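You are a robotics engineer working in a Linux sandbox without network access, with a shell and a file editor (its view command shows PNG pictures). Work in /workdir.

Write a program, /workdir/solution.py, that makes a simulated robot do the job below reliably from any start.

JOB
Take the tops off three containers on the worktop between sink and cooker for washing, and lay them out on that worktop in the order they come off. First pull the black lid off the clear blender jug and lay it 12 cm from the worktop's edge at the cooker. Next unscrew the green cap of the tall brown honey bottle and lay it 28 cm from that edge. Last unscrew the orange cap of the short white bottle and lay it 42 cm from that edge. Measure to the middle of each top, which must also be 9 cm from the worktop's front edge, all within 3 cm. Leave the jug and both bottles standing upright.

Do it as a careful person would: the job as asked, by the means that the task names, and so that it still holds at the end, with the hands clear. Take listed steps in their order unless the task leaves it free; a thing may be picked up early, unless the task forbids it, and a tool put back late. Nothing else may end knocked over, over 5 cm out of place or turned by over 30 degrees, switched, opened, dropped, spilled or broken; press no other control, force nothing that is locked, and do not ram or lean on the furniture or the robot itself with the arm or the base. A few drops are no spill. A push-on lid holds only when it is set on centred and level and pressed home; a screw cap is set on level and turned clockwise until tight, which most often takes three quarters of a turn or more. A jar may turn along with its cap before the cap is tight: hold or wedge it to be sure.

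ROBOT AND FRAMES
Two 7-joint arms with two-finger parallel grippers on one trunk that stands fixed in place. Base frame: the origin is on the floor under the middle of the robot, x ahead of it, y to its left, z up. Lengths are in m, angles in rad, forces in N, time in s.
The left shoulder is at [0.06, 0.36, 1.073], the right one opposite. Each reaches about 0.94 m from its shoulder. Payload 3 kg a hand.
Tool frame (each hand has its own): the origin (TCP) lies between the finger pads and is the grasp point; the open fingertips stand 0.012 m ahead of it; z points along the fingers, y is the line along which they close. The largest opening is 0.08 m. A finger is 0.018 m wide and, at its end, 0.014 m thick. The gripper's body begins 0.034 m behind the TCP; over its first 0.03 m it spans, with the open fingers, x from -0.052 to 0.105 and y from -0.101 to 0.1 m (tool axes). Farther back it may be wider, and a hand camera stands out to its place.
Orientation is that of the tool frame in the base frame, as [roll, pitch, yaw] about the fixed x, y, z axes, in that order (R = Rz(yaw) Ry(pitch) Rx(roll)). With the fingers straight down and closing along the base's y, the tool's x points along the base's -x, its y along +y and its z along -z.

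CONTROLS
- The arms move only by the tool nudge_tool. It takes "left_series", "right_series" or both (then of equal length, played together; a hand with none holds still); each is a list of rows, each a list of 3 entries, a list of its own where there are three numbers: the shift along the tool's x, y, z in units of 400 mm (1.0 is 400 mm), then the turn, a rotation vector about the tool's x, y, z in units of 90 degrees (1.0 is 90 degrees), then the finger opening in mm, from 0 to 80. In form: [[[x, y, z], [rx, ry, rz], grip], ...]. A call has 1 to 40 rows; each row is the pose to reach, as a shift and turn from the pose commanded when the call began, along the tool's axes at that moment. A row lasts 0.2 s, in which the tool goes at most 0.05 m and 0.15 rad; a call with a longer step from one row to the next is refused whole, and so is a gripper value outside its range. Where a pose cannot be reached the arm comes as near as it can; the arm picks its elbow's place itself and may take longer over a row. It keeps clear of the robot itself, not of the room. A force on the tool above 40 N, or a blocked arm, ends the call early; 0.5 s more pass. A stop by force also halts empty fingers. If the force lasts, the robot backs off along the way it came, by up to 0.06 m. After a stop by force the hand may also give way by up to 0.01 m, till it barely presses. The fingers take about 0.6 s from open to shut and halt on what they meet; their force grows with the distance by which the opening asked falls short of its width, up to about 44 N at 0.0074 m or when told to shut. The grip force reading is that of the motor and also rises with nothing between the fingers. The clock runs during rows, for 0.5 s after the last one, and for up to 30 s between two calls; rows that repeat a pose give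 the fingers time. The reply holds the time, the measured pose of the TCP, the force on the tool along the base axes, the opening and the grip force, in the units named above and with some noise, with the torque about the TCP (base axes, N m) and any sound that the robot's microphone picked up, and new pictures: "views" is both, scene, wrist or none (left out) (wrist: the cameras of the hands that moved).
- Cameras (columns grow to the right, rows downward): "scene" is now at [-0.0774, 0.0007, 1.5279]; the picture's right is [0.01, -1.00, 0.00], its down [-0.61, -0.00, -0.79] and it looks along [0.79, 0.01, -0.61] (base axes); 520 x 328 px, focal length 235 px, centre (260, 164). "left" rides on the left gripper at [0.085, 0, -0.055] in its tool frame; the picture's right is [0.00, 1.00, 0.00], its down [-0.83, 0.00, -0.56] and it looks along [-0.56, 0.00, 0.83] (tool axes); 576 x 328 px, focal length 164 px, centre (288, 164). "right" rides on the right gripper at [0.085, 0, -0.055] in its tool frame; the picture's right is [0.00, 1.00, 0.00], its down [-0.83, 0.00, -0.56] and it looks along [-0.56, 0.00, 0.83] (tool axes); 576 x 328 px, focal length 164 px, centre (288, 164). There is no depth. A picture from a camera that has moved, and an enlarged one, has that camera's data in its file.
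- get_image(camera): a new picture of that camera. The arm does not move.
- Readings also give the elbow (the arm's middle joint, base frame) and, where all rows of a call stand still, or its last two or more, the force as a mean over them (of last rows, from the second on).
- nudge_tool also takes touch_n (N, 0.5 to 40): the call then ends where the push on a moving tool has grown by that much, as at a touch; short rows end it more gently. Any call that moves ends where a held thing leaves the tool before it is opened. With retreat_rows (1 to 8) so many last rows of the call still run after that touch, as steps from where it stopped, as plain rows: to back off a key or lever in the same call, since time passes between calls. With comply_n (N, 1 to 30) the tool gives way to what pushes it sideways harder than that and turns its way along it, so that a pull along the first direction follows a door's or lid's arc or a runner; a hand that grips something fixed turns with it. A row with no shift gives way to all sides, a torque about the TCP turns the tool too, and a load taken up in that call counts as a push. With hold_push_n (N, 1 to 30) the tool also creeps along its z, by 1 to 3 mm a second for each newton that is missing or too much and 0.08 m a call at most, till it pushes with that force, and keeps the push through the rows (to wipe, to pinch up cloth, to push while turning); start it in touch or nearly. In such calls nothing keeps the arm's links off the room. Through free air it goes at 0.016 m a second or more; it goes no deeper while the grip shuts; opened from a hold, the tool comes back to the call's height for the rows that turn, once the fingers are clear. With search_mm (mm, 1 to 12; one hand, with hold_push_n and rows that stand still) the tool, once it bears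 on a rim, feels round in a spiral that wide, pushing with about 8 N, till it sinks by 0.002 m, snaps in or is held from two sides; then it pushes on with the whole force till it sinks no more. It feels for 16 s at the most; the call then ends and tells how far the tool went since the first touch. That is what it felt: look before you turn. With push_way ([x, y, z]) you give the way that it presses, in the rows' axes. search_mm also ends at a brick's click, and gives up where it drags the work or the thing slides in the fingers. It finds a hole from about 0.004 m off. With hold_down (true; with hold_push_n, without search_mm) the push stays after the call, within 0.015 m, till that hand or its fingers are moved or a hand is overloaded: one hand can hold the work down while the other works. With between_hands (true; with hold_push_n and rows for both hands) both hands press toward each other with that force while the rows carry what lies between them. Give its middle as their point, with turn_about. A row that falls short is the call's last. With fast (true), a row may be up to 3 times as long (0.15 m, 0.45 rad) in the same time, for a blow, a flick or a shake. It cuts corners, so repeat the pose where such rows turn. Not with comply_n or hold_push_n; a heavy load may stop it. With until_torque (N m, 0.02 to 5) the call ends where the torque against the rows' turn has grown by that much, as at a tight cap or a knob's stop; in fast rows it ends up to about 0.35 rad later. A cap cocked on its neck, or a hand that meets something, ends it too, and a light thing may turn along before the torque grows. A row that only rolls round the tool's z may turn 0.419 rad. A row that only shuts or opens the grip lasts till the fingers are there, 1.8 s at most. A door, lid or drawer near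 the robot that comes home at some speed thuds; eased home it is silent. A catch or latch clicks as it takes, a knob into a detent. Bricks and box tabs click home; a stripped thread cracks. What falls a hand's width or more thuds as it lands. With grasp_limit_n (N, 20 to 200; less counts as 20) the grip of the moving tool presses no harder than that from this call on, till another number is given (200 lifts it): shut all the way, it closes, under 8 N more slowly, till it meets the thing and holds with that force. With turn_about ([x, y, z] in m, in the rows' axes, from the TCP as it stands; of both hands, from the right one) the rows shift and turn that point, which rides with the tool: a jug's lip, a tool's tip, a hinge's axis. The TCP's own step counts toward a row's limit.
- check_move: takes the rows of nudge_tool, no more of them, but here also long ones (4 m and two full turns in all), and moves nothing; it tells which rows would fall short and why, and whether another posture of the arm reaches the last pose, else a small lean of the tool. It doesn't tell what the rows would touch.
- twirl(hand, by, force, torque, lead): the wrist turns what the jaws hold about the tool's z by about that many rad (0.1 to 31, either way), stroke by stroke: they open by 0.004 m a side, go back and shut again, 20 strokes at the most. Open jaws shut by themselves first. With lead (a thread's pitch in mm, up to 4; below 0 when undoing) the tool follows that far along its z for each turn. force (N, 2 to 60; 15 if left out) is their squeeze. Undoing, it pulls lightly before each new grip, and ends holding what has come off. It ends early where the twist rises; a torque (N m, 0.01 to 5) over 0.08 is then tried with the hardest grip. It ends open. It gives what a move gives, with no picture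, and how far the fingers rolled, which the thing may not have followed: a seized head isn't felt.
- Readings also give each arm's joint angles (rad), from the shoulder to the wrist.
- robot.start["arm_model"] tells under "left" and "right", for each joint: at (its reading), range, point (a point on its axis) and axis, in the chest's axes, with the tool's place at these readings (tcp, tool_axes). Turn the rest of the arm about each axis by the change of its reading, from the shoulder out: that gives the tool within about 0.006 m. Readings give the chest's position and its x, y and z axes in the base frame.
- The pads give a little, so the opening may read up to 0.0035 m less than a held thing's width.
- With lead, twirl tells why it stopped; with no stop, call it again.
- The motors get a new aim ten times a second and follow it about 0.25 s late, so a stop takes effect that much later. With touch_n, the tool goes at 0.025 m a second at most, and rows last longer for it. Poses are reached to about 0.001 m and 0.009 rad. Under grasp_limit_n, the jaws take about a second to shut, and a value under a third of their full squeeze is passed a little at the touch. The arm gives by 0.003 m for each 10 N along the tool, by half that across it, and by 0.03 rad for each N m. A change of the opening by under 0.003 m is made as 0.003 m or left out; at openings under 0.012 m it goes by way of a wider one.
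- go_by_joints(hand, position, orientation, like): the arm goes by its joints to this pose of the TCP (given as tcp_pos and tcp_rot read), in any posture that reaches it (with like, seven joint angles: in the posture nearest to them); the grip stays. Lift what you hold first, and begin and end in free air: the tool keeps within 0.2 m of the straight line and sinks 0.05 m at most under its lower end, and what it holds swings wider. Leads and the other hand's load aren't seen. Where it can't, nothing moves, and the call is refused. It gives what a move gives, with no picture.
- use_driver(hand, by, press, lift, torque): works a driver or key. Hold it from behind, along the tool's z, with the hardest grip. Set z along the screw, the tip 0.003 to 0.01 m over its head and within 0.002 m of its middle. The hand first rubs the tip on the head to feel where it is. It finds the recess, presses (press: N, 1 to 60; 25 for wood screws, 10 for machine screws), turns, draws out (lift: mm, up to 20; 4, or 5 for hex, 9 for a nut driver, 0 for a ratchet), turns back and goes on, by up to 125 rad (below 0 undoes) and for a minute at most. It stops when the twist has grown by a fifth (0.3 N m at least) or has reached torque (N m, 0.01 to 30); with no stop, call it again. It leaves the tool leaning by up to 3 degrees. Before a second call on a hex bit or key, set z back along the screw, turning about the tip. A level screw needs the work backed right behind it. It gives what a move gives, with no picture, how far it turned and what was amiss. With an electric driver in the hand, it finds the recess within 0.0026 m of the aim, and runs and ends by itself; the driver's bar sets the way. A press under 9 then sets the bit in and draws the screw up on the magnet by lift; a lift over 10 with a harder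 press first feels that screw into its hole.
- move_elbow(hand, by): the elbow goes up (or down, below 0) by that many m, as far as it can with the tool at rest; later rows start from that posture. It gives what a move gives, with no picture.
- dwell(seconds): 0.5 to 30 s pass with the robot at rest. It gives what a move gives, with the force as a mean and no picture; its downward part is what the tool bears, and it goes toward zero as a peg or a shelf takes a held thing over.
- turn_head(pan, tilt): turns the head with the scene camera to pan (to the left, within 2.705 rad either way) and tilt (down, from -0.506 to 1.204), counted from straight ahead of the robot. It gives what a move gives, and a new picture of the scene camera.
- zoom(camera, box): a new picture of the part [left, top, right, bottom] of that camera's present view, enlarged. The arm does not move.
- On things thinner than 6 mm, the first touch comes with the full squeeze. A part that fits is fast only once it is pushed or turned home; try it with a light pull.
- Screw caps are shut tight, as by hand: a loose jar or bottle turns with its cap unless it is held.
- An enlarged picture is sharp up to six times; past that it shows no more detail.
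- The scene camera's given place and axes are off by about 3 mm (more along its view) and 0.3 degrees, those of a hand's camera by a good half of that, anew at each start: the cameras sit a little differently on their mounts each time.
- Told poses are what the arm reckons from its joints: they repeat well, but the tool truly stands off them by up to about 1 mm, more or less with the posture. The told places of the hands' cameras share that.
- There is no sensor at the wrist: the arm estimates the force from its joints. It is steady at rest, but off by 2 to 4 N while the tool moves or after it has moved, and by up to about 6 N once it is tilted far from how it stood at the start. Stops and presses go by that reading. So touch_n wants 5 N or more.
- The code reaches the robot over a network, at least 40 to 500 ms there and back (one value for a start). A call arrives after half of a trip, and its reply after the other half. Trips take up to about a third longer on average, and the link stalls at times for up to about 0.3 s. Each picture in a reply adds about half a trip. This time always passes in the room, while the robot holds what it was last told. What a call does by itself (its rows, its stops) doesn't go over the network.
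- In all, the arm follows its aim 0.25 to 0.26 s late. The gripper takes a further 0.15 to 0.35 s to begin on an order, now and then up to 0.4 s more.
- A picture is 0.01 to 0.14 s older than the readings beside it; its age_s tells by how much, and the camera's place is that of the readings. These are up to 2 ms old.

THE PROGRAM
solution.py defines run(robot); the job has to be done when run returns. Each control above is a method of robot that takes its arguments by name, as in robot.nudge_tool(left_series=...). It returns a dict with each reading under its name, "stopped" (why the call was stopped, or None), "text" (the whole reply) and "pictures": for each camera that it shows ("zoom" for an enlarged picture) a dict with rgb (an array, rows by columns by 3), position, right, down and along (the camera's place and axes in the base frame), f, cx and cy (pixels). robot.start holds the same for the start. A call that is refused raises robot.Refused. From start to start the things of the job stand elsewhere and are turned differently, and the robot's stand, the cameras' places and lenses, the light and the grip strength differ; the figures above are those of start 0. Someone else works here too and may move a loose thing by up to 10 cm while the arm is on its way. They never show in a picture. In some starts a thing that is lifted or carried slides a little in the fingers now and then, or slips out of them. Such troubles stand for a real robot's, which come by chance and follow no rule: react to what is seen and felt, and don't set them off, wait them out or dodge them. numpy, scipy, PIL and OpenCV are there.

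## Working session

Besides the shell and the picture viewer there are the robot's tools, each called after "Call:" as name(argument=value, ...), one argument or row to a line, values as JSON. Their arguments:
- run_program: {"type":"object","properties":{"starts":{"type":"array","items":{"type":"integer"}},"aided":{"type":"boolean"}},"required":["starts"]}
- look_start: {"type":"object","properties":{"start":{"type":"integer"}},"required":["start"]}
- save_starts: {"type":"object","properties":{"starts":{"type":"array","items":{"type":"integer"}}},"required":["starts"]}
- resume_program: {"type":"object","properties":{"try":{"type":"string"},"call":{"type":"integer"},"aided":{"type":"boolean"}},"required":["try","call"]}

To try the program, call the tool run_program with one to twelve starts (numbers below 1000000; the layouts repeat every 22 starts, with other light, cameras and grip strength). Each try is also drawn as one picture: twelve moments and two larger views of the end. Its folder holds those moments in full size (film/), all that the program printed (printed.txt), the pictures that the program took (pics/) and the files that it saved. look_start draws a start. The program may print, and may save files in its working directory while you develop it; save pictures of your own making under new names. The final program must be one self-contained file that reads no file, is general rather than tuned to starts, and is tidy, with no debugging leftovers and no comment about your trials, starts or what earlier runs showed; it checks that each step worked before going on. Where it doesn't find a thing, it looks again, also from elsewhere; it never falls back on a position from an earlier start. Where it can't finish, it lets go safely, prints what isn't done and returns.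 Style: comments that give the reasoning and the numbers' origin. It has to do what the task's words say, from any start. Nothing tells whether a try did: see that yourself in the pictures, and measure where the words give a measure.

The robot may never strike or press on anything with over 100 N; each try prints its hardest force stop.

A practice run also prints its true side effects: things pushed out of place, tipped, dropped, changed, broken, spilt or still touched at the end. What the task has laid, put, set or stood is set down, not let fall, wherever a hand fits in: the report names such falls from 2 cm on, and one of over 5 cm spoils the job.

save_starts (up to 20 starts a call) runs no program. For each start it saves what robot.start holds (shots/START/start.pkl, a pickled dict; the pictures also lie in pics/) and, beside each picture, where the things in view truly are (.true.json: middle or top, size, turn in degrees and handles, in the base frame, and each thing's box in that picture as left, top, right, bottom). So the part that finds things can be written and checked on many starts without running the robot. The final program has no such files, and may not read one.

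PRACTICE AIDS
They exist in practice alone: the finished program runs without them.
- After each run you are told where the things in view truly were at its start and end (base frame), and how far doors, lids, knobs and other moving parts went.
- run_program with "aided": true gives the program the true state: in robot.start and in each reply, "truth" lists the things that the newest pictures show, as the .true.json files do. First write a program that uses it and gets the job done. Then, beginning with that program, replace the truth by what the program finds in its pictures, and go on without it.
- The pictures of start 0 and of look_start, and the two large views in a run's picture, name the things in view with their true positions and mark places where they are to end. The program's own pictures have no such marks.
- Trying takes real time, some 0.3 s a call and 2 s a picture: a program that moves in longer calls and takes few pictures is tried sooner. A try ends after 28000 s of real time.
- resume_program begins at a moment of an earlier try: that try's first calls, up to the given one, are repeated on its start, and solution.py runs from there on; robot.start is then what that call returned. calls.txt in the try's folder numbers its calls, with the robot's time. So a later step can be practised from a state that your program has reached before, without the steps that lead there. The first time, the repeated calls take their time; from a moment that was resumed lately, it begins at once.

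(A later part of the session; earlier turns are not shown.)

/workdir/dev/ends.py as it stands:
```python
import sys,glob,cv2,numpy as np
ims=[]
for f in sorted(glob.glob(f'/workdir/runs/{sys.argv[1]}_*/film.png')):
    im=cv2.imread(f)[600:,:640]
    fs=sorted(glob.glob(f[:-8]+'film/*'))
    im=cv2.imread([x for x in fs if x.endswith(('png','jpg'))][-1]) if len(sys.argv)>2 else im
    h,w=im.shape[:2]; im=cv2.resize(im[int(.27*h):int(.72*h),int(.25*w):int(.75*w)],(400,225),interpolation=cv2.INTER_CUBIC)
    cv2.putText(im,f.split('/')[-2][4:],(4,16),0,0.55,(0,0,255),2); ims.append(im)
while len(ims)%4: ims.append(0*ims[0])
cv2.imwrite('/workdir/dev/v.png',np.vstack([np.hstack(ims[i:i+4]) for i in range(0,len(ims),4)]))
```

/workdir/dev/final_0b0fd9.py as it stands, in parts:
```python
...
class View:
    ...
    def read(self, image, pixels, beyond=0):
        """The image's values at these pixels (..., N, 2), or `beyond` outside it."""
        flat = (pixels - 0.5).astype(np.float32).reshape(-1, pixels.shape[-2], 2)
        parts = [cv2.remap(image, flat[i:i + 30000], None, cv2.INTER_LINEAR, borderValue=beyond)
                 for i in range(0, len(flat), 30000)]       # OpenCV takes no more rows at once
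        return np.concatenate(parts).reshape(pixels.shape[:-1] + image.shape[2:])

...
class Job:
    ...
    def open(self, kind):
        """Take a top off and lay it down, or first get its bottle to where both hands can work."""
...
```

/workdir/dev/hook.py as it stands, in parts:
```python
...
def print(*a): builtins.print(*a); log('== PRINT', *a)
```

View /workdir/dev/v.png

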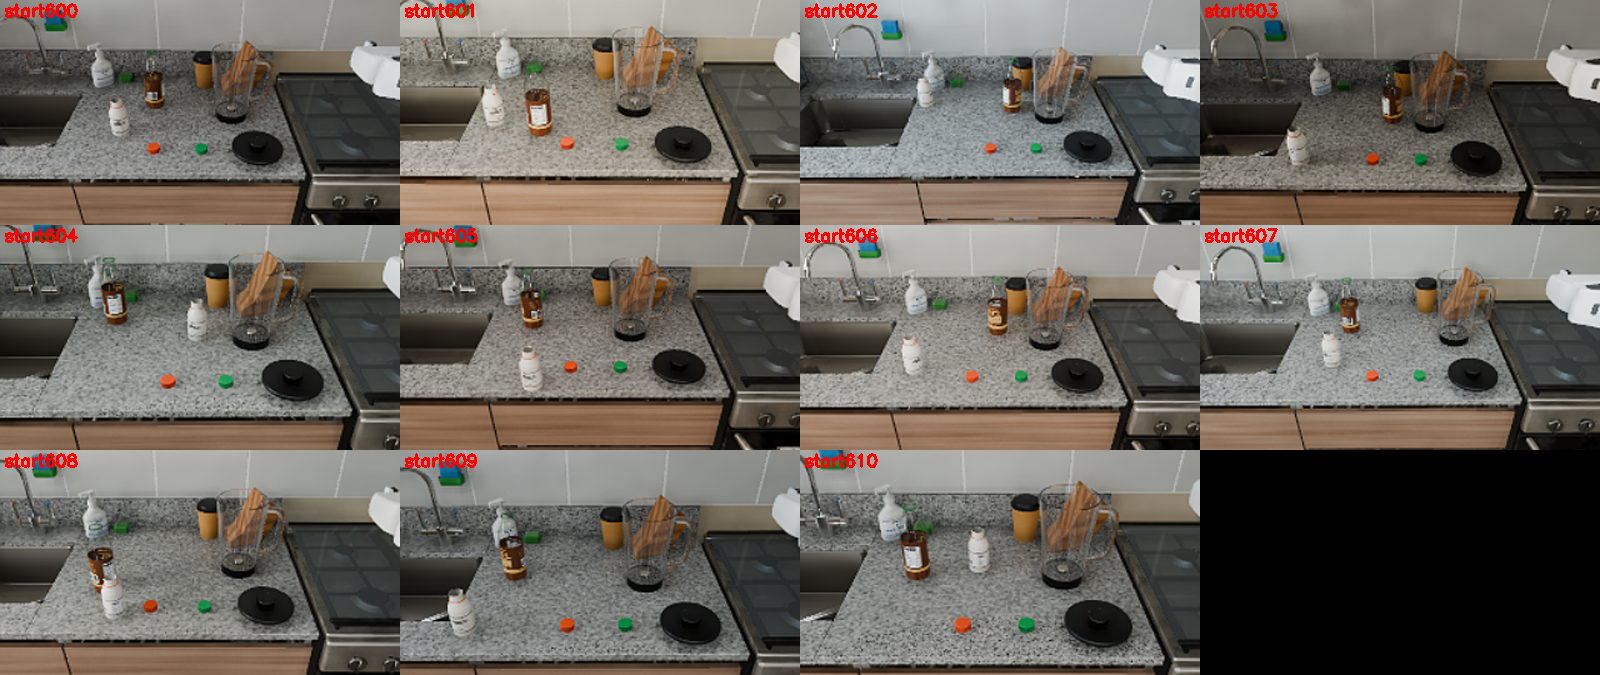

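View /workdir/runs/033_start609/film.png

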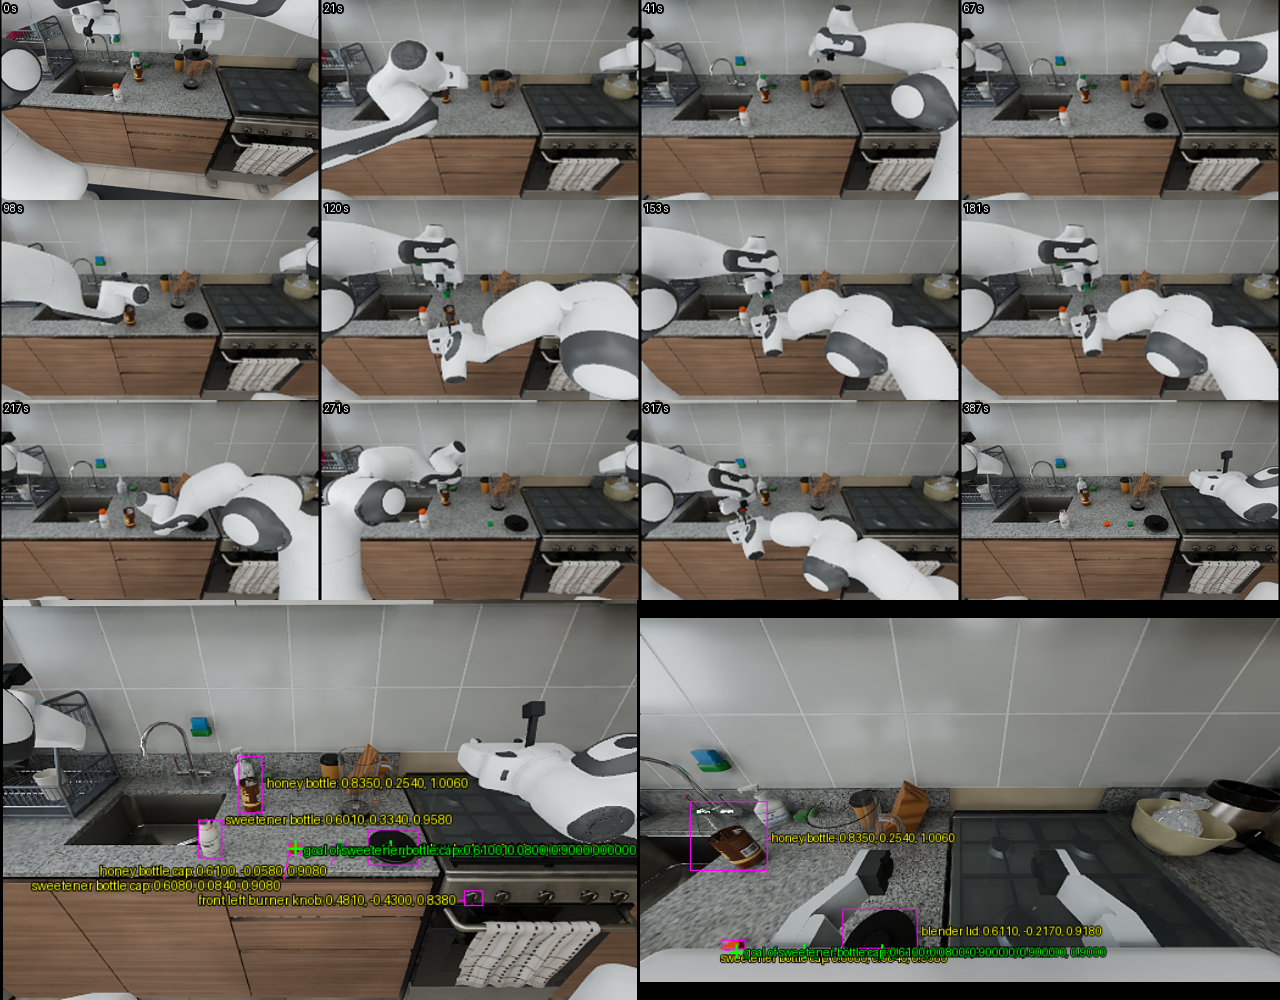

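Call:
run_program(
  starts=[611,612,613,614,615,616,617,618,619,620,621],
)

```text
start 611: the program ran to its end; ended at 432 s after 254 calls; force stops 0; side effects: none; picture: runs/034_start611/film.png
truly, at the start (base frame, m): blender lid middle [0.8, -0.09, 1.14], turned -105.0 degrees; sink worktop top [0.73, 0.02, 0.9], turned -90.0 degrees; honey bottle middle [0.895, 0.228, 1.006], turned 14.0 degrees; honey bottle cap middle [0.895, 0.228, 1.108], turned 15.0 degrees; sweetener bottle middle [0.793, 0.231, 0.958], turned 15.0 degrees; sweetener bottle cap middle [0.793, 0.231, 1.011], turned 15.0 degrees
truly, at the end (base frame, m): blender lid middle [0.61, -0.216, 0.918], turned -105.0 degrees; sink worktop top [0.73, 0.02, 0.9], turned -90.0 degrees; honey bottle middle [0.895, 0.229, 1.006], turned 16.0 degrees; honey bottle cap middle [0.612, -0.058, 0.908], turned 42.0 degrees; sweetener bottle middle [0.794, 0.231, 0.958], turned 17.0 degrees; sweetener bottle cap middle [0.611, 0.083, 0.908], turned 51.0 degrees; front left burner knob middle [0.481, -0.43, 0.838], turned to 0.0 degrees (shut 0.0, open 160.0)
truly, parts that move: cutlery drawer slides from 0 (shut) to 390 (open) mm: 0 at the start, 0 to 0 on the way, 0 at the end; front left burner knob turns from 0 (shut) to 160 (open) degrees: 0 at the start, 0 to 0 on the way, 0 at the end; back left burner knob turns from 0 (shut) to 160 (open) degrees: 0 at the start, 0 to 0 on the way, 0 at the end; soap dispenser pump slides from 0 (shut) to 13 (open) mm: -0 at the start, -0 to -0 on the way, -0 at the end; cold tap turns from 0 (shut) to 70 (open) degrees: 0 at the start, 0 to 0 on the way, 0 at the end; hot tap turns from 0 (shut) to 70 (open) degrees: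 0 at the start, 0 to 0 on the way, 0 at the end; utensil drawer slides from 0 (shut) to 390 (open) mm: 0 at the start, 0 to 0 on the way, 0 at the end
A try to put the white bottle back failed: the open white bottle slipped from the fingers.
The three tops are laid out.

start 612: the program ran to its end; ended at 353 s after 191 calls; force stops 0; side effects: none; picture: runs/034_start612/film.png
truly, at the start (base frame, m): blender lid middle [0.8, -0.059, 1.14], turned -105.0 degrees; sink worktop top [0.73, 0.07, 0.9], turned -90.0 degrees; honey bottle middle [0.736, 0.172, 1.006], turned -94.0 degrees; honey bottle cap middle [0.736, 0.172, 1.108], turned -94.0 degrees; sweetener bottle middle [0.9, 0.332, 0.958], turned 173.0 degrees; sweetener bottle cap middle [0.9, 0.332, 1.011], turned 173.0 degrees; blender jug middle [0.8, -0.086, 1.015], turned -90.0 degrees
truly, at the end (base frame, m): blender lid middle [0.612, -0.169, 0.918], turned -105.0 degrees; sink worktop top [0.73, 0.07, 0.9], turned -90.0 degrees; honey bottle middle [0.736, 0.171, 1.006], turned -94.0 degrees; honey bottle cap middle [0.61, -0.008, 0.908], turned -69.0 degrees; sweetener bottle middle [0.898, 0.332, 0.958], turned 173.0 degrees; sweetener bottle cap middle [0.61, 0.131, 0.908], turned -99.0 degrees; front left burner knob middle [0.481, -0.38, 0.838], turned to 0.0 degrees (shut 0.0, open 160.0)
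truly, parts that move: cutlery drawer slides from 0 (shut) to 390 (open) mm: 0 at the start, 0 to 0 on the way, 0 at the end; front left burner knob turns from 0 (shut) to 160 (open) degrees: 0 at the start, 0 to 0 on the way, 0 at the end; back left burner knob turns from 0 (shut) to 160 (open) degrees: 0 at the start, 0 to 0 on the way, 0 at the end; oven knob turns from 0 (shut) to 200 (open) degrees: 0 at the start, 0 to 0 on the way, 0 at the end; soap dispenser pump slides from 0 (shut) to 13 (open) mm: -0 at the start, -0 to -0 on the way, -0 at the end; utensil drawer slides from 0 (shut) to 390 (open) mm: 0 at the start, 0 to 0 on the way, 0 at the end; cold tap turns from 0 (shut) to 70 (open) degrees: 0 at the start, 0 to 0 on the way, 0 at the end; hot tap turns from 0 (shut) to 70 (open) degrees: 0 at the start, 0 to 0 on the way, 0 at the end
The three tops are laid out.

start 613: the program ran to its end; ended at 455 s after 237 calls; force stops 0; side effects: none; picture: runs/034_start613/film.png
truly, at the start (base frame, m): blender lid middle [0.85, -0.155, 1.14], turned -105.0 degrees; sink worktop top [0.78, 0.02, 0.9], turned -90.0 degrees; honey bottle middle [0.753, 0.044, 1.006], turned 166.0 degrees; honey bottle cap middle [0.753, 0.044, 1.108], turned 166.0 degrees; sweetener bottle middle [0.78, 0.327, 0.958], turned -99.0 degrees; sweetener bottle cap middle [0.78, 0.327, 1.011], turned -99.0 degrees
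truly, at the end (base frame, m): blender lid middle [0.663, -0.214, 0.918], turned -105.0 degrees; sink worktop top [0.78, 0.02, 0.9], turned -90.0 degrees; honey bottle middle [0.754, 0.043, 1.006], turned 167.0 degrees; honey bottle cap middle [0.664, -0.057, 0.908], turned 179.0 degrees; sweetener bottle middle [0.778, 0.327, 0.958], turned -98.0 degrees; sweetener bottle cap middle [0.664, 0.085, 0.908], turned -58.0 degrees; front left burner knob middle [0.531, -0.43, 0.838], turned to 0.0 degrees (shut 0.0, open 160.0)
truly, parts that move: cutlery drawer slides from 0 (shut) to 390 (open) mm: 0 at the start, 0 to 0 on the way, 0 at the end; front left burner knob turns from 0 (shut) to 160 (open) degrees: 0 at the start, 0 to 0 on the way, 0 at the end; back left burner knob turns from 0 (shut) to 160 (open) degrees: 0 at the start, 0 to 0 on the way, 0 at the end; soap dispenser pump slides from 0 (shut) to 13 (open) mm: -0 at the start, -0 to -0 on the way, -0 at the end; utensil drawer slides from 0 (shut) to 390 (open) mm: 0 at the start, 0 to 0 on the way, 0 at the end; cold tap turns from 0 (shut) to 70 (open) degrees: 0 at the start, 0 to 0 on the way, 0 at the end; hot tap turns from 0 (shut) to 70 (open) degrees: 0 at the start, 0 to 0 on the way, 0 at the end
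The three tops are laid out.

start 614: the program ran to its end; ended at 414 s after 231 calls; force stops 0; side effects: none; picture: runs/034_start614/film.png
truly, at the start (base frame, m): blender lid middle [0.85, -0.083, 1.14], turned -105.0 degrees; sink worktop top [0.78, 0.02, 0.9], turned -90.0 degrees; honey bottle middle [0.894, 0.347, 1.006], turned -6.0 degrees; honey bottle cap middle [0.894, 0.347, 1.108], turned -6.0 degrees; sweetener bottle middle [0.838, 0.216, 0.958], turned -7.0 degrees; sweetener bottle cap middle [0.838, 0.216, 1.011], turned -7.0 degrees
truly, at the end (base frame, m): blender lid middle [0.66, -0.217, 0.918], turned -105.0 degrees; sink worktop top [0.78, 0.02, 0.9], turned -90.0 degrees; honey bottle middle [0.894, 0.348, 1.006], turned -5.0 degrees; honey bottle cap middle [0.662, -0.057, 0.908], turned 114.0 degrees; sweetener bottle middle [0.837, 0.215, 0.958], turned -7.0 degrees; sweetener bottle cap middle [0.661, 0.082, 0.908], turned -67.0 degrees; front left burner knob middle [0.531, -0.43, 0.838], turned to 0.0 degrees (shut 0.0, open 160.0)
truly, parts that move: cutlery drawer slides from 0 (shut) to 390 (open) mm: 0 at the start, 0 to 0 on the way, 0 at the end; front left burner knob turns from 0 (shut) to 160 (open) degrees: 0 at the start, 0 to 0 on the way, 0 at the end; back left burner knob turns from 0 (shut) to 160 (open) degrees: 0 at the start, 0 to 0 on the way, 0 at the end; soap dispenser pump slides from 0 (shut) to 13 (open) mm: -0 at the start, -0 to -0 on the way, -0 at the end; cold tap turns from 0 (shut) to 70 (open) degrees: 0 at the start, 0 to 0 on the way, 0 at the end; hot tap turns from 0 (shut) to 70 (open) degrees: 0 at the start, 0 to 0 on the way, 0 at the end; utensil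 drawer slides from 0 (shut) to 390 (open) mm: 0 at the start, 0 to 0 on the way, 0 at the end
The three tops are laid out.

start 615: the program ran to its end; ended at 329 s after 190 calls; force stops 0; side effects: none; picture: runs/034_start615/film.png
truly, at the start (base frame, m): blender lid middle [0.85, -0.059, 1.14], turned -105.0 degrees; sink worktop top [0.78, 0.07, 0.9], turned -90.0 degrees; honey bottle middle [0.658, 0.285, 1.006], turned 170.0 degrees; honey bottle cap middle [0.658, 0.285, 1.108], turned 170.0 degrees; sweetener bottle middle [0.826, 0.095, 0.958], turned 79.0 degrees; sweetener bottle cap middle [0.826, 0.095, 1.011], turned 79.0 degrees
truly, at the end (base frame, m): blender lid middle [0.661, -0.167, 0.918], turned -105.0 degrees; sink worktop top [0.78, 0.07, 0.9], turned -90.0 degrees; honey bottle middle [0.658, 0.285, 1.006], turned 170.0 degrees; honey bottle cap middle [0.662, -0.007, 0.908], turned 173.0 degrees; sweetener bottle middle [0.825, 0.095, 0.958], turned 79.0 degrees; sweetener bottle cap middle [0.662, 0.133, 0.908], turned 54.0 degrees; front left burner knob middle [0.531, -0.38, 0.838], turned to 0.0 degrees (shut 0.0, open 160.0)
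truly, parts that move: cutlery drawer slides from 0 (shut) to 390 (open) mm: 0 at the start, 0 to 0 on the way, 0 at the end; front left burner knob turns from 0 (shut) to 160 (open) degrees: 0 at the start, 0 to 0 on the way, 0 at the end; back left burner knob turns from 0 (shut) to 160 (open) degrees: 0 at the start, 0 to 0 on the way, 0 at the end; utensil drawer slides from 0 (shut) to 390 (open) mm: 0 at the start, 0 to 0 on the way, 0 at the end; soap dispenser pump slides from 0 (shut) to 13 (open) mm: -0 at the start, -0 to -0 on the way, -0 at the end
The three tops are laid out.

start 616: the program ran to its end; ended at 428 s after 254 calls; force stops 0; side effects: none; picture: runs/034_start616/film.png
truly, at the start (base frame, m): blender lid middle [0.9, -0.024, 1.14], turned -105.0 degrees; sink worktop top [0.83, 0.07, 0.9], turned -90.0 degrees; honey bottle middle [0.699, 0.356, 1.006], turned 164.0 degrees; honey bottle cap middle [0.699, 0.356, 1.108], turned 165.0 degrees; sweetener bottle middle [0.827, 0.277, 0.958], turned 19.0 degrees; sweetener bottle cap middle [0.827, 0.277, 1.011], turned 19.0 degrees
truly, at the end (base frame, m): blender lid middle [0.713, -0.166, 0.918], turned -105.0 degrees; sink worktop top [0.83, 0.07, 0.9], turned -90.0 degrees; honey bottle middle [0.699, 0.357, 1.006], turned 160.0 degrees; honey bottle cap middle [0.715, -0.007, 0.908], turned -146.0 degrees; sweetener bottle middle [0.828, 0.277, 0.958], turned 15.0 degrees; sweetener bottle cap middle [0.713, 0.134, 0.908], turned -38.0 degrees; front left burner knob middle [0.581, -0.38, 0.838], turned to 0.0 degrees (shut 0.0, open 160.0)
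truly, parts that move: cutlery drawer slides from 0 (shut) to 390 (open) mm: 0 at the start, 0 to 0 on the way, 0 at the end; front left burner knob turns from 0 (shut) to 160 (open) degrees: 0 at the start, 0 to 0 on the way, 0 at the end; back left burner knob turns from 0 (shut) to 160 (open) degrees: 0 at the start, 0 to 0 on the way, 0 at the end; soap dispenser pump slides from 0 (shut) to 13 (open) mm: -0 at the start, -0 to -0 on the way, -0 at the end; utensil drawer slides from 0 (shut) to 390 (open) mm: 0 at the start, 0 to 0 on the way, 0 at the end; cold tap turns from 0 (shut) to 70 (open) degrees: 0 at the start, 0 to 0 on the way, 0 at the end
A try to take off the orange cap and lay it down failed: the orange cap slipped from the fingers.
The three tops are laid out.

start 617: the program ran to its end; ended at 417 s after 197 calls; force stops 0; side effects: none; picture: runs/034_start617/film.png
truly, at the start (base frame, m): blender lid middle [0.85, -0.205, 1.14], turned -105.0 degrees; sink worktop top [0.78, -0.03, 0.9], turned -90.0 degrees; honey bottle middle [0.881, 0.181, 1.006], turned 95.0 degrees; honey bottle cap middle [0.881, 0.181, 1.108], turned 95.0 degrees; sweetener bottle middle [0.703, 0.123, 0.958], turned -110.0 degrees; sweetener bottle cap middle [0.703, 0.123, 1.011], turned -110.0 degrees
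truly, at the end (base frame, m): blender lid middle [0.661, -0.266, 0.918], turned -105.0 degrees; sink worktop top [0.78, -0.03, 0.9], turned -90.0 degrees; honey bottle middle [0.88, 0.181, 1.006], turned 95.0 degrees; honey bottle cap middle [0.661, -0.107, 0.908], turned 95.0 degrees; sweetener bottle middle [0.703, 0.123, 0.958], turned -110.0 degrees; sweetener bottle cap middle [0.661, 0.034, 0.908], turned 39.0 degrees
truly, parts that move: cutlery drawer slides from 0 (shut) to 390 (open) mm: 0 at the start, 0 to 0 on the way, 0 at the end; front left burner knob turns from 0 (shut) to 160 (open) degrees: 0 at the start, 0 to 0 on the way, 0 at the end; back left burner knob turns from 0 (shut) to 160 (open) degrees: 0 at the start, 0 to 0 on the way, 0 at the end; soap dispenser pump slides from 0 (shut) to 13 (open) mm: -0 at the start, -0 to -0 on the way, -0 at the end; cold tap turns from 0 (shut) to 70 (open) degrees: 0 at the start, 0 to 0 on the way, 0 at the end; hot tap turns from 0 (shut) to 70 (open) degrees: 0 at the start, 0 to 0 on the way, 0 at the end; utensil drawer slides from 0 (shut) to 390 (open) mm: 0 at the start, 0 to 0 on the way, 0 at the end
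The three tops are laid out.

start 618: the program ran to its end; ended at 405 s after 230 calls; force stops 0; side effects: none; picture: runs/034_start618/film.png
truly, at the start (base frame, m): blender lid middle [0.8, -0.052, 1.14], turned -105.0 degrees; sink worktop top [0.73, 0.07, 0.9], turned -90.0 degrees; honey bottle middle [0.768, 0.111, 1.006], turned -94.0 degrees; honey bottle cap middle [0.768, 0.111, 1.108], turned -94.0 degrees; sweetener bottle middle [0.878, 0.308, 0.958], turned 35.0 degrees; sweetener bottle cap middle [0.878, 0.308, 1.011], turned 35.0 degrees
truly, at the end (base frame, m): blender lid middle [0.612, -0.169, 0.918], turned -105.0 degrees; sink worktop top [0.73, 0.07, 0.9], turned -90.0 degrees; honey bottle middle [0.768, 0.11, 1.006], turned -90.0 degrees; honey bottle cap middle [0.611, -0.008, 0.908], turned -68.0 degrees; sweetener bottle middle [0.878, 0.308, 0.958], turned 32.0 degrees; sweetener bottle cap middle [0.612, 0.13, 0.908], turned 69.0 degrees; front left burner knob middle [0.481, -0.38, 0.838], turned to 0.0 degrees (shut 0.0, open 160.0)
truly, parts that move: cutlery drawer slides from 0 (shut) to 390 (open) mm: 0 at the start, 0 to 0 on the way, 0 at the end; front left burner knob turns from 0 (shut) to 160 (open) degrees: 0 at the start, 0 to 0 on the way, 0 at the end; back left burner knob turns from 0 (shut) to 160 (open) degrees: 0 at the start, 0 to 0 on the way, 0 at the end; oven knob turns from 0 (shut) to 200 (open) degrees: 0 at the start, 0 to 0 on the way, 0 at the end; soap dispenser pump slides from 0 (shut) to 13 (open) mm: -0 at the start, -0 to -0 on the way, -0 at the end; utensil drawer slides from 0 (shut) to 390 (open) mm: 0 at the start, 0 to 0 on the way, 0 at the end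; cold tap turns from 0 (shut) to 70 (open) degrees: 0 at the start, 0 to 0 on the way, 0 at the end; hot tap turns from 0 (shut) to 70 (open) degrees: 0 at the start, 0 to 0 on the way, 0 at the end
The three tops are laid out.

start 619: the program ran to its end; ended at 330 s after 196 calls; force stops 0; side effects: none; picture: runs/034_start619/film.png
truly, at the start (base frame, m): blender lid middle [0.8, -0.132, 1.14], turned -105.0 degrees; sink worktop top [0.73, 0.02, 0.9], turned -90.0 degrees; honey bottle middle [0.599, 0.264, 1.006], turned -126.0 degrees; honey bottle cap middle [0.599, 0.264, 1.108], turned -126.0 degrees; sweetener bottle middle [0.845, 0.103, 0.958], turned 179.0 degrees; sweetener bottle cap middle [0.845, 0.103, 1.011], turned 179.0 degrees; blender jug middle [0.8, -0.159, 1.015], turned -90.0 degrees
truly, at the end (base frame, m): blender lid middle [0.615, -0.215, 0.918], turned -104.0 degrees; sink worktop top [0.73, 0.02, 0.9], turned -90.0 degrees; honey bottle middle [0.599, 0.264, 1.006], turned -126.0 degrees; honey bottle cap middle [0.61, -0.057, 0.908], turned -119.0 degrees; sweetener bottle middle [0.844, 0.103, 0.958], turned 179.0 degrees; sweetener bottle cap middle [0.608, 0.084, 0.908], turned -68.0 degrees; front left burner knob middle [0.481, -0.43, 0.838], turned to 0.0 degrees (shut 0.0, open 160.0)
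truly, parts that move: cutlery drawer slides from 0 (shut) to 390 (open) mm: 0 at the start, 0 to 0 on the way, 0 at the end; front left burner knob turns from 0 (shut) to 160 (open) degrees: 0 at the start, 0 to 0 on the way, 0 at the end; back left burner knob turns from 0 (shut) to 160 (open) degrees: 0 at the start, 0 to 0 on the way, 0 at the end; soap dispenser pump slides from 0 (shut) to 13 (open) mm: -0 at the start, -0 to -0 on the way, -0 at the end; utensil drawer slides from 0 (shut) to 390 (open) mm: 0 at the start, 0 to 0 on the way, 0 at the end; cold tap turns from 0 (shut) to 70 (open) degrees: 0 at the start, 0 to 0 on the way, 0 at the end
The three tops are laid out.

start 620: the program ran to its end; ended at 391 s after 236 calls; force stops 0; side effects: none; picture: runs/034_start620/film.png
truly, at the start (base frame, m): blender lid middle [0.85, -0.142, 1.14], turned -105.0 degrees; sink worktop top [0.78, 0.02, 0.9], turned -90.0 degrees; honey bottle middle [0.873, 0.166, 1.006], turned -70.0 degrees; honey bottle cap middle [0.873, 0.166, 1.108], turned -70.0 degrees; sweetener bottle middle [0.87, 0.274, 0.958], turned 19.0 degrees; sweetener bottle cap middle [0.87, 0.274, 1.011], turned 19.0 degrees; blender jug middle [0.85, -0.169, 1.015], turned -90.0 degrees
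truly, at the end (base frame, m): blender lid middle [0.661, -0.217, 0.918], turned -107.0 degrees; sink worktop top [0.78, 0.02, 0.9], turned -90.0 degrees; honey bottle middle [0.872, 0.165, 1.006], turned -73.0 degrees; honey bottle cap middle [0.661, -0.058, 0.908], turned -106.0 degrees; sweetener bottle middle [0.869, 0.275, 0.958], turned 16.0 degrees; sweetener bottle cap middle [0.661, 0.082, 0.908], turned 45.0 degrees; front left burner knob middle [0.531, -0.43, 0.838], turned to 0.0 degrees (shut 0.0, open 160.0)
truly, parts that move: cutlery drawer slides from 0 (shut) to 390 (open) mm: 0 at the start, 0 to 0 on the way, 0 at the end; front left burner knob turns from 0 (shut) to 160 (open) degrees: 0 at the start, 0 to 0 on the way, 0 at the end; back left burner knob turns from 0 (shut) to 160 (open) degrees: 0 at the start, 0 to 0 on the way, 0 at the end; soap dispenser pump slides from 0 (shut) to 13 (open) mm: -0 at the start, -0 to -0 on the way, -0 at the end; cold tap turns from 0 (shut) to 70 (open) degrees: 0 at the start, 0 to 0 on the way, 0 at the end; utensil drawer slides from 0 (shut) to 390 (open) mm: 0 at the start, 0 to 0 on the way, 0 at the end; hot tap turns from 0 (shut) to 70 (open) degrees: 0 at the start, 0 to 0 on the way, 0 at the end
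The three tops are laid out.

start 621: the program ran to its end; ended at 466 s after 261 calls; force stops 0; side effects: none; picture: runs/034_start621/film.png
truly, at the start (base frame, m): blender lid middle [0.9, -0.21, 1.14], turned -105.0 degrees; sink worktop top [0.83, -0.03, 0.9], turned -90.0 degrees; honey bottle middle [0.803, -0.078, 1.006], turned -110.0 degrees; honey bottle cap middle [0.803, -0.078, 1.108], turned -110.0 degrees; sweetener bottle middle [0.755, 0.094, 0.958], turned 3.0 degrees; sweetener bottle cap middle [0.755, 0.094, 1.011], turned 3.0 degrees; blender jug middle [0.9, -0.237, 1.015], turned -90.0 degrees
truly, at the end (base frame, m): blender lid middle [0.711, -0.268, 0.918], turned -108.0 degrees; sink worktop top [0.83, -0.03, 0.9], turned -90.0 degrees; honey bottle middle [0.803, -0.078, 1.006], turned -110.0 degrees; honey bottle cap middle [0.711, -0.109, 0.908], turned -98.0 degrees; sweetener bottle middle [0.755, 0.093, 0.958], turned 4.0 degrees; sweetener bottle cap middle [0.711, 0.032, 0.908], turned 55.0 degrees
truly, parts that move: front left burner knob turns from 0 (shut) to 160 (open) degrees: 0 at the start, 0 to 0 on the way, 0 at the end; cutlery drawer slides from 0 (shut) to 390 (open) mm: 0 at the start, 0 to 0 on the way, 0 at the end; back left burner knob turns from 0 (shut) to 160 (open) degrees: 0 at the start, 0 to 0 on the way, 0 at the end; soap dispenser pump slides from 0 (shut) to 13 (open) mm: -0 at the start, -0 to -0 on the way, -0 at the end; cold tap turns from 0 (shut) to 70 (open) degrees: 0 at the start, 0 to 0 on the way, 0 at the end; hot tap turns from 0 (shut) to 70 (open) degrees: 0 at the start, 0 to 0 on the way, 0 at the end; utensil drawer slides from 0 (shut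) to 390 (open) mm: 0 at the start, 0 to 0 on the way, 0 at the end
A try to take off the orange cap and lay it down failed: the orange cap slipped from the fingers.
The three tops are laid out.
```

```bash
cd /workdir; python dev/ends.py 034 raw; md5sum solution.py dev/final_0b0fd9.py runs/034_start621/solution.py runs/033_start600/solution.py; for s in 033_start609 034_start611 034_start616 034_start621; do echo $s; cat runs/$s/printed.txt | cut -c1-300; done; python - <<'EOF'
import ast
src=open('/workdir/solution.py').read(); t=ast.parse(src)
names={n.id for n in ast.walk(t) if isinstance(n,ast.Name) and isinstance(n.ctx,ast.Load)}|{n.attr for n in ast.walk(t) if isinstance(n,ast.Attribute) and isinstance(n.ctx,ast.Load)}
defs=[n.name for n in ast.walk(t) if isinstance(n,(ast.FunctionDef,ast.ClassDef))]+[x.id for n in t.body if isinstance(n,ast.Assign) for x in n.targets if isinstance(x,ast.Name)]+[a.asname or a.name for n in t.body if isinstance(n,(ast.Import,ast.ImportFrom)) for a in n.names]
print('unused:',[d for d in defs if d not in names and d not in('__init__','run')])
EOF
grep -n -i "trial\|start [0-9]\|earlier\|debug\|todo:" solution.py
```

```text
0b0fd9482ee8cfa5458029d3ccbe5ee9  solution.py
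0b0fd9482ee8cfa5458029d3ccbe5ee9  dev/final_0b0fd9.py
0b0fd9482ee8cfa5458029d3ccbe5ee9  runs/034_start621/solution.py
0b0fd9482ee8cfa5458029d3ccbe5ee9  runs/033_start600/solution.py
033_start609
A try to take off the green cap and lay it down failed: the green cap slipped from the fingers.
The three tops are laid out.
034_start611
A try to put the white bottle back failed: the open white bottle slipped from the fingers.
The three tops are laid out.
034_start616
A try to take off the orange cap and lay it down failed: the orange cap slipped from the fingers.
The three tops are laid out.
034_start621
A try to take off the orange cap and lay it down failed: the orange cap slipped from the fingers.
The three tops are laid out.
unused: []
```

View /workdir/dev/v.png

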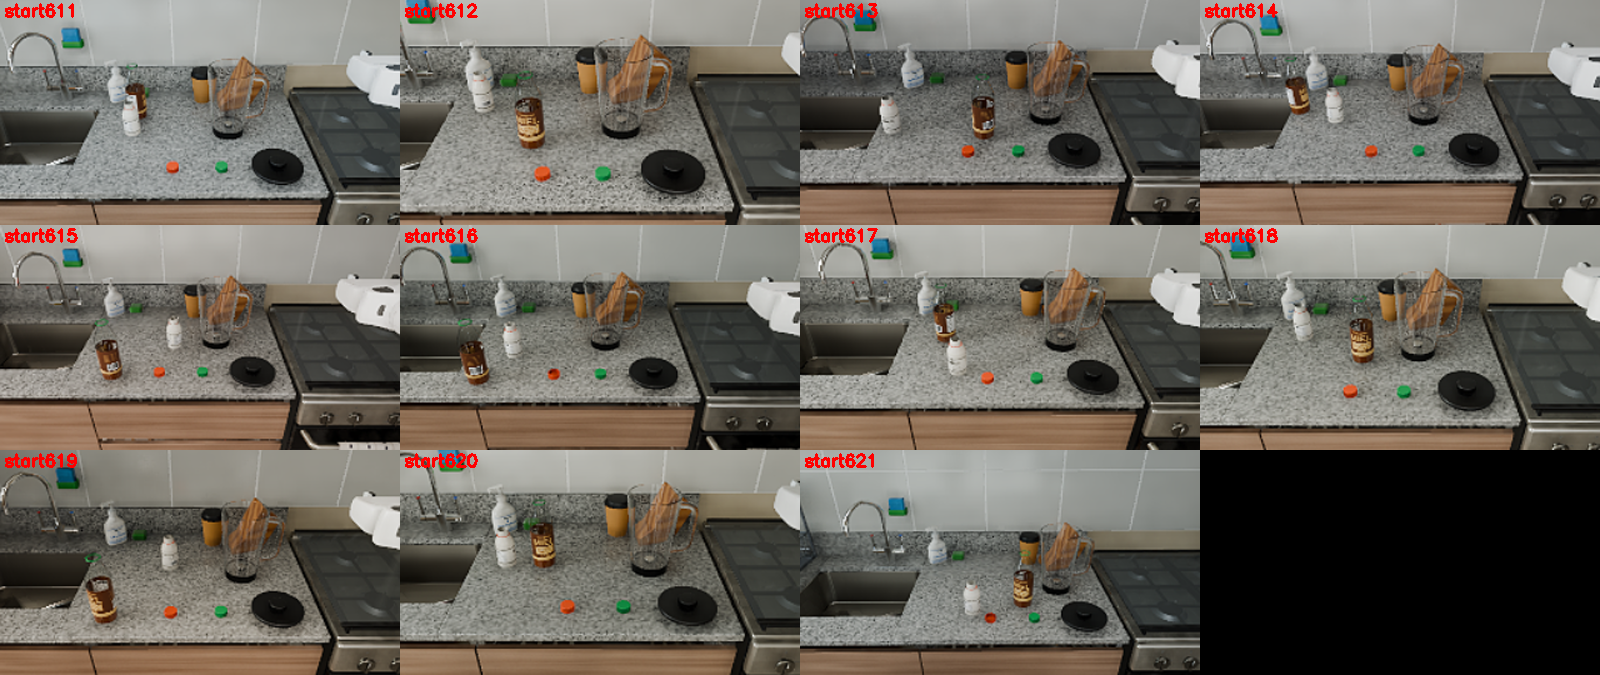

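```bash
cd /workdir; python - <<'EOF'
from PIL import Image
im=Image.open('dev/v.png')
a=im.crop((520,350,640,400)).resize((720,300),Image.LANCZOS); b=im.crop((955,592,1075,642)).resize((720,300),Image.LANCZOS)
o=Image.new('RGB',(1440,300)); o.paste(a,(0,0)); o.paste(b,(720,0)); o.save('dev/v2.png')
EOF
```

```text
(no output)
```

View /workdir/dev/v2.png

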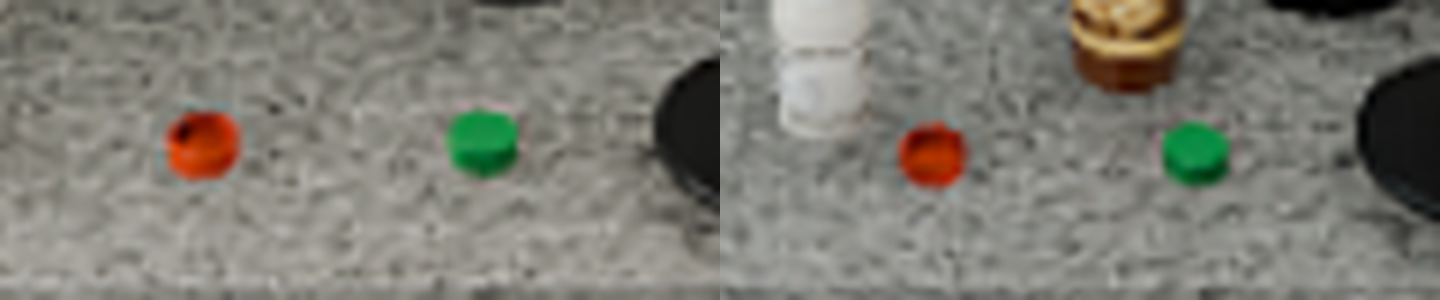

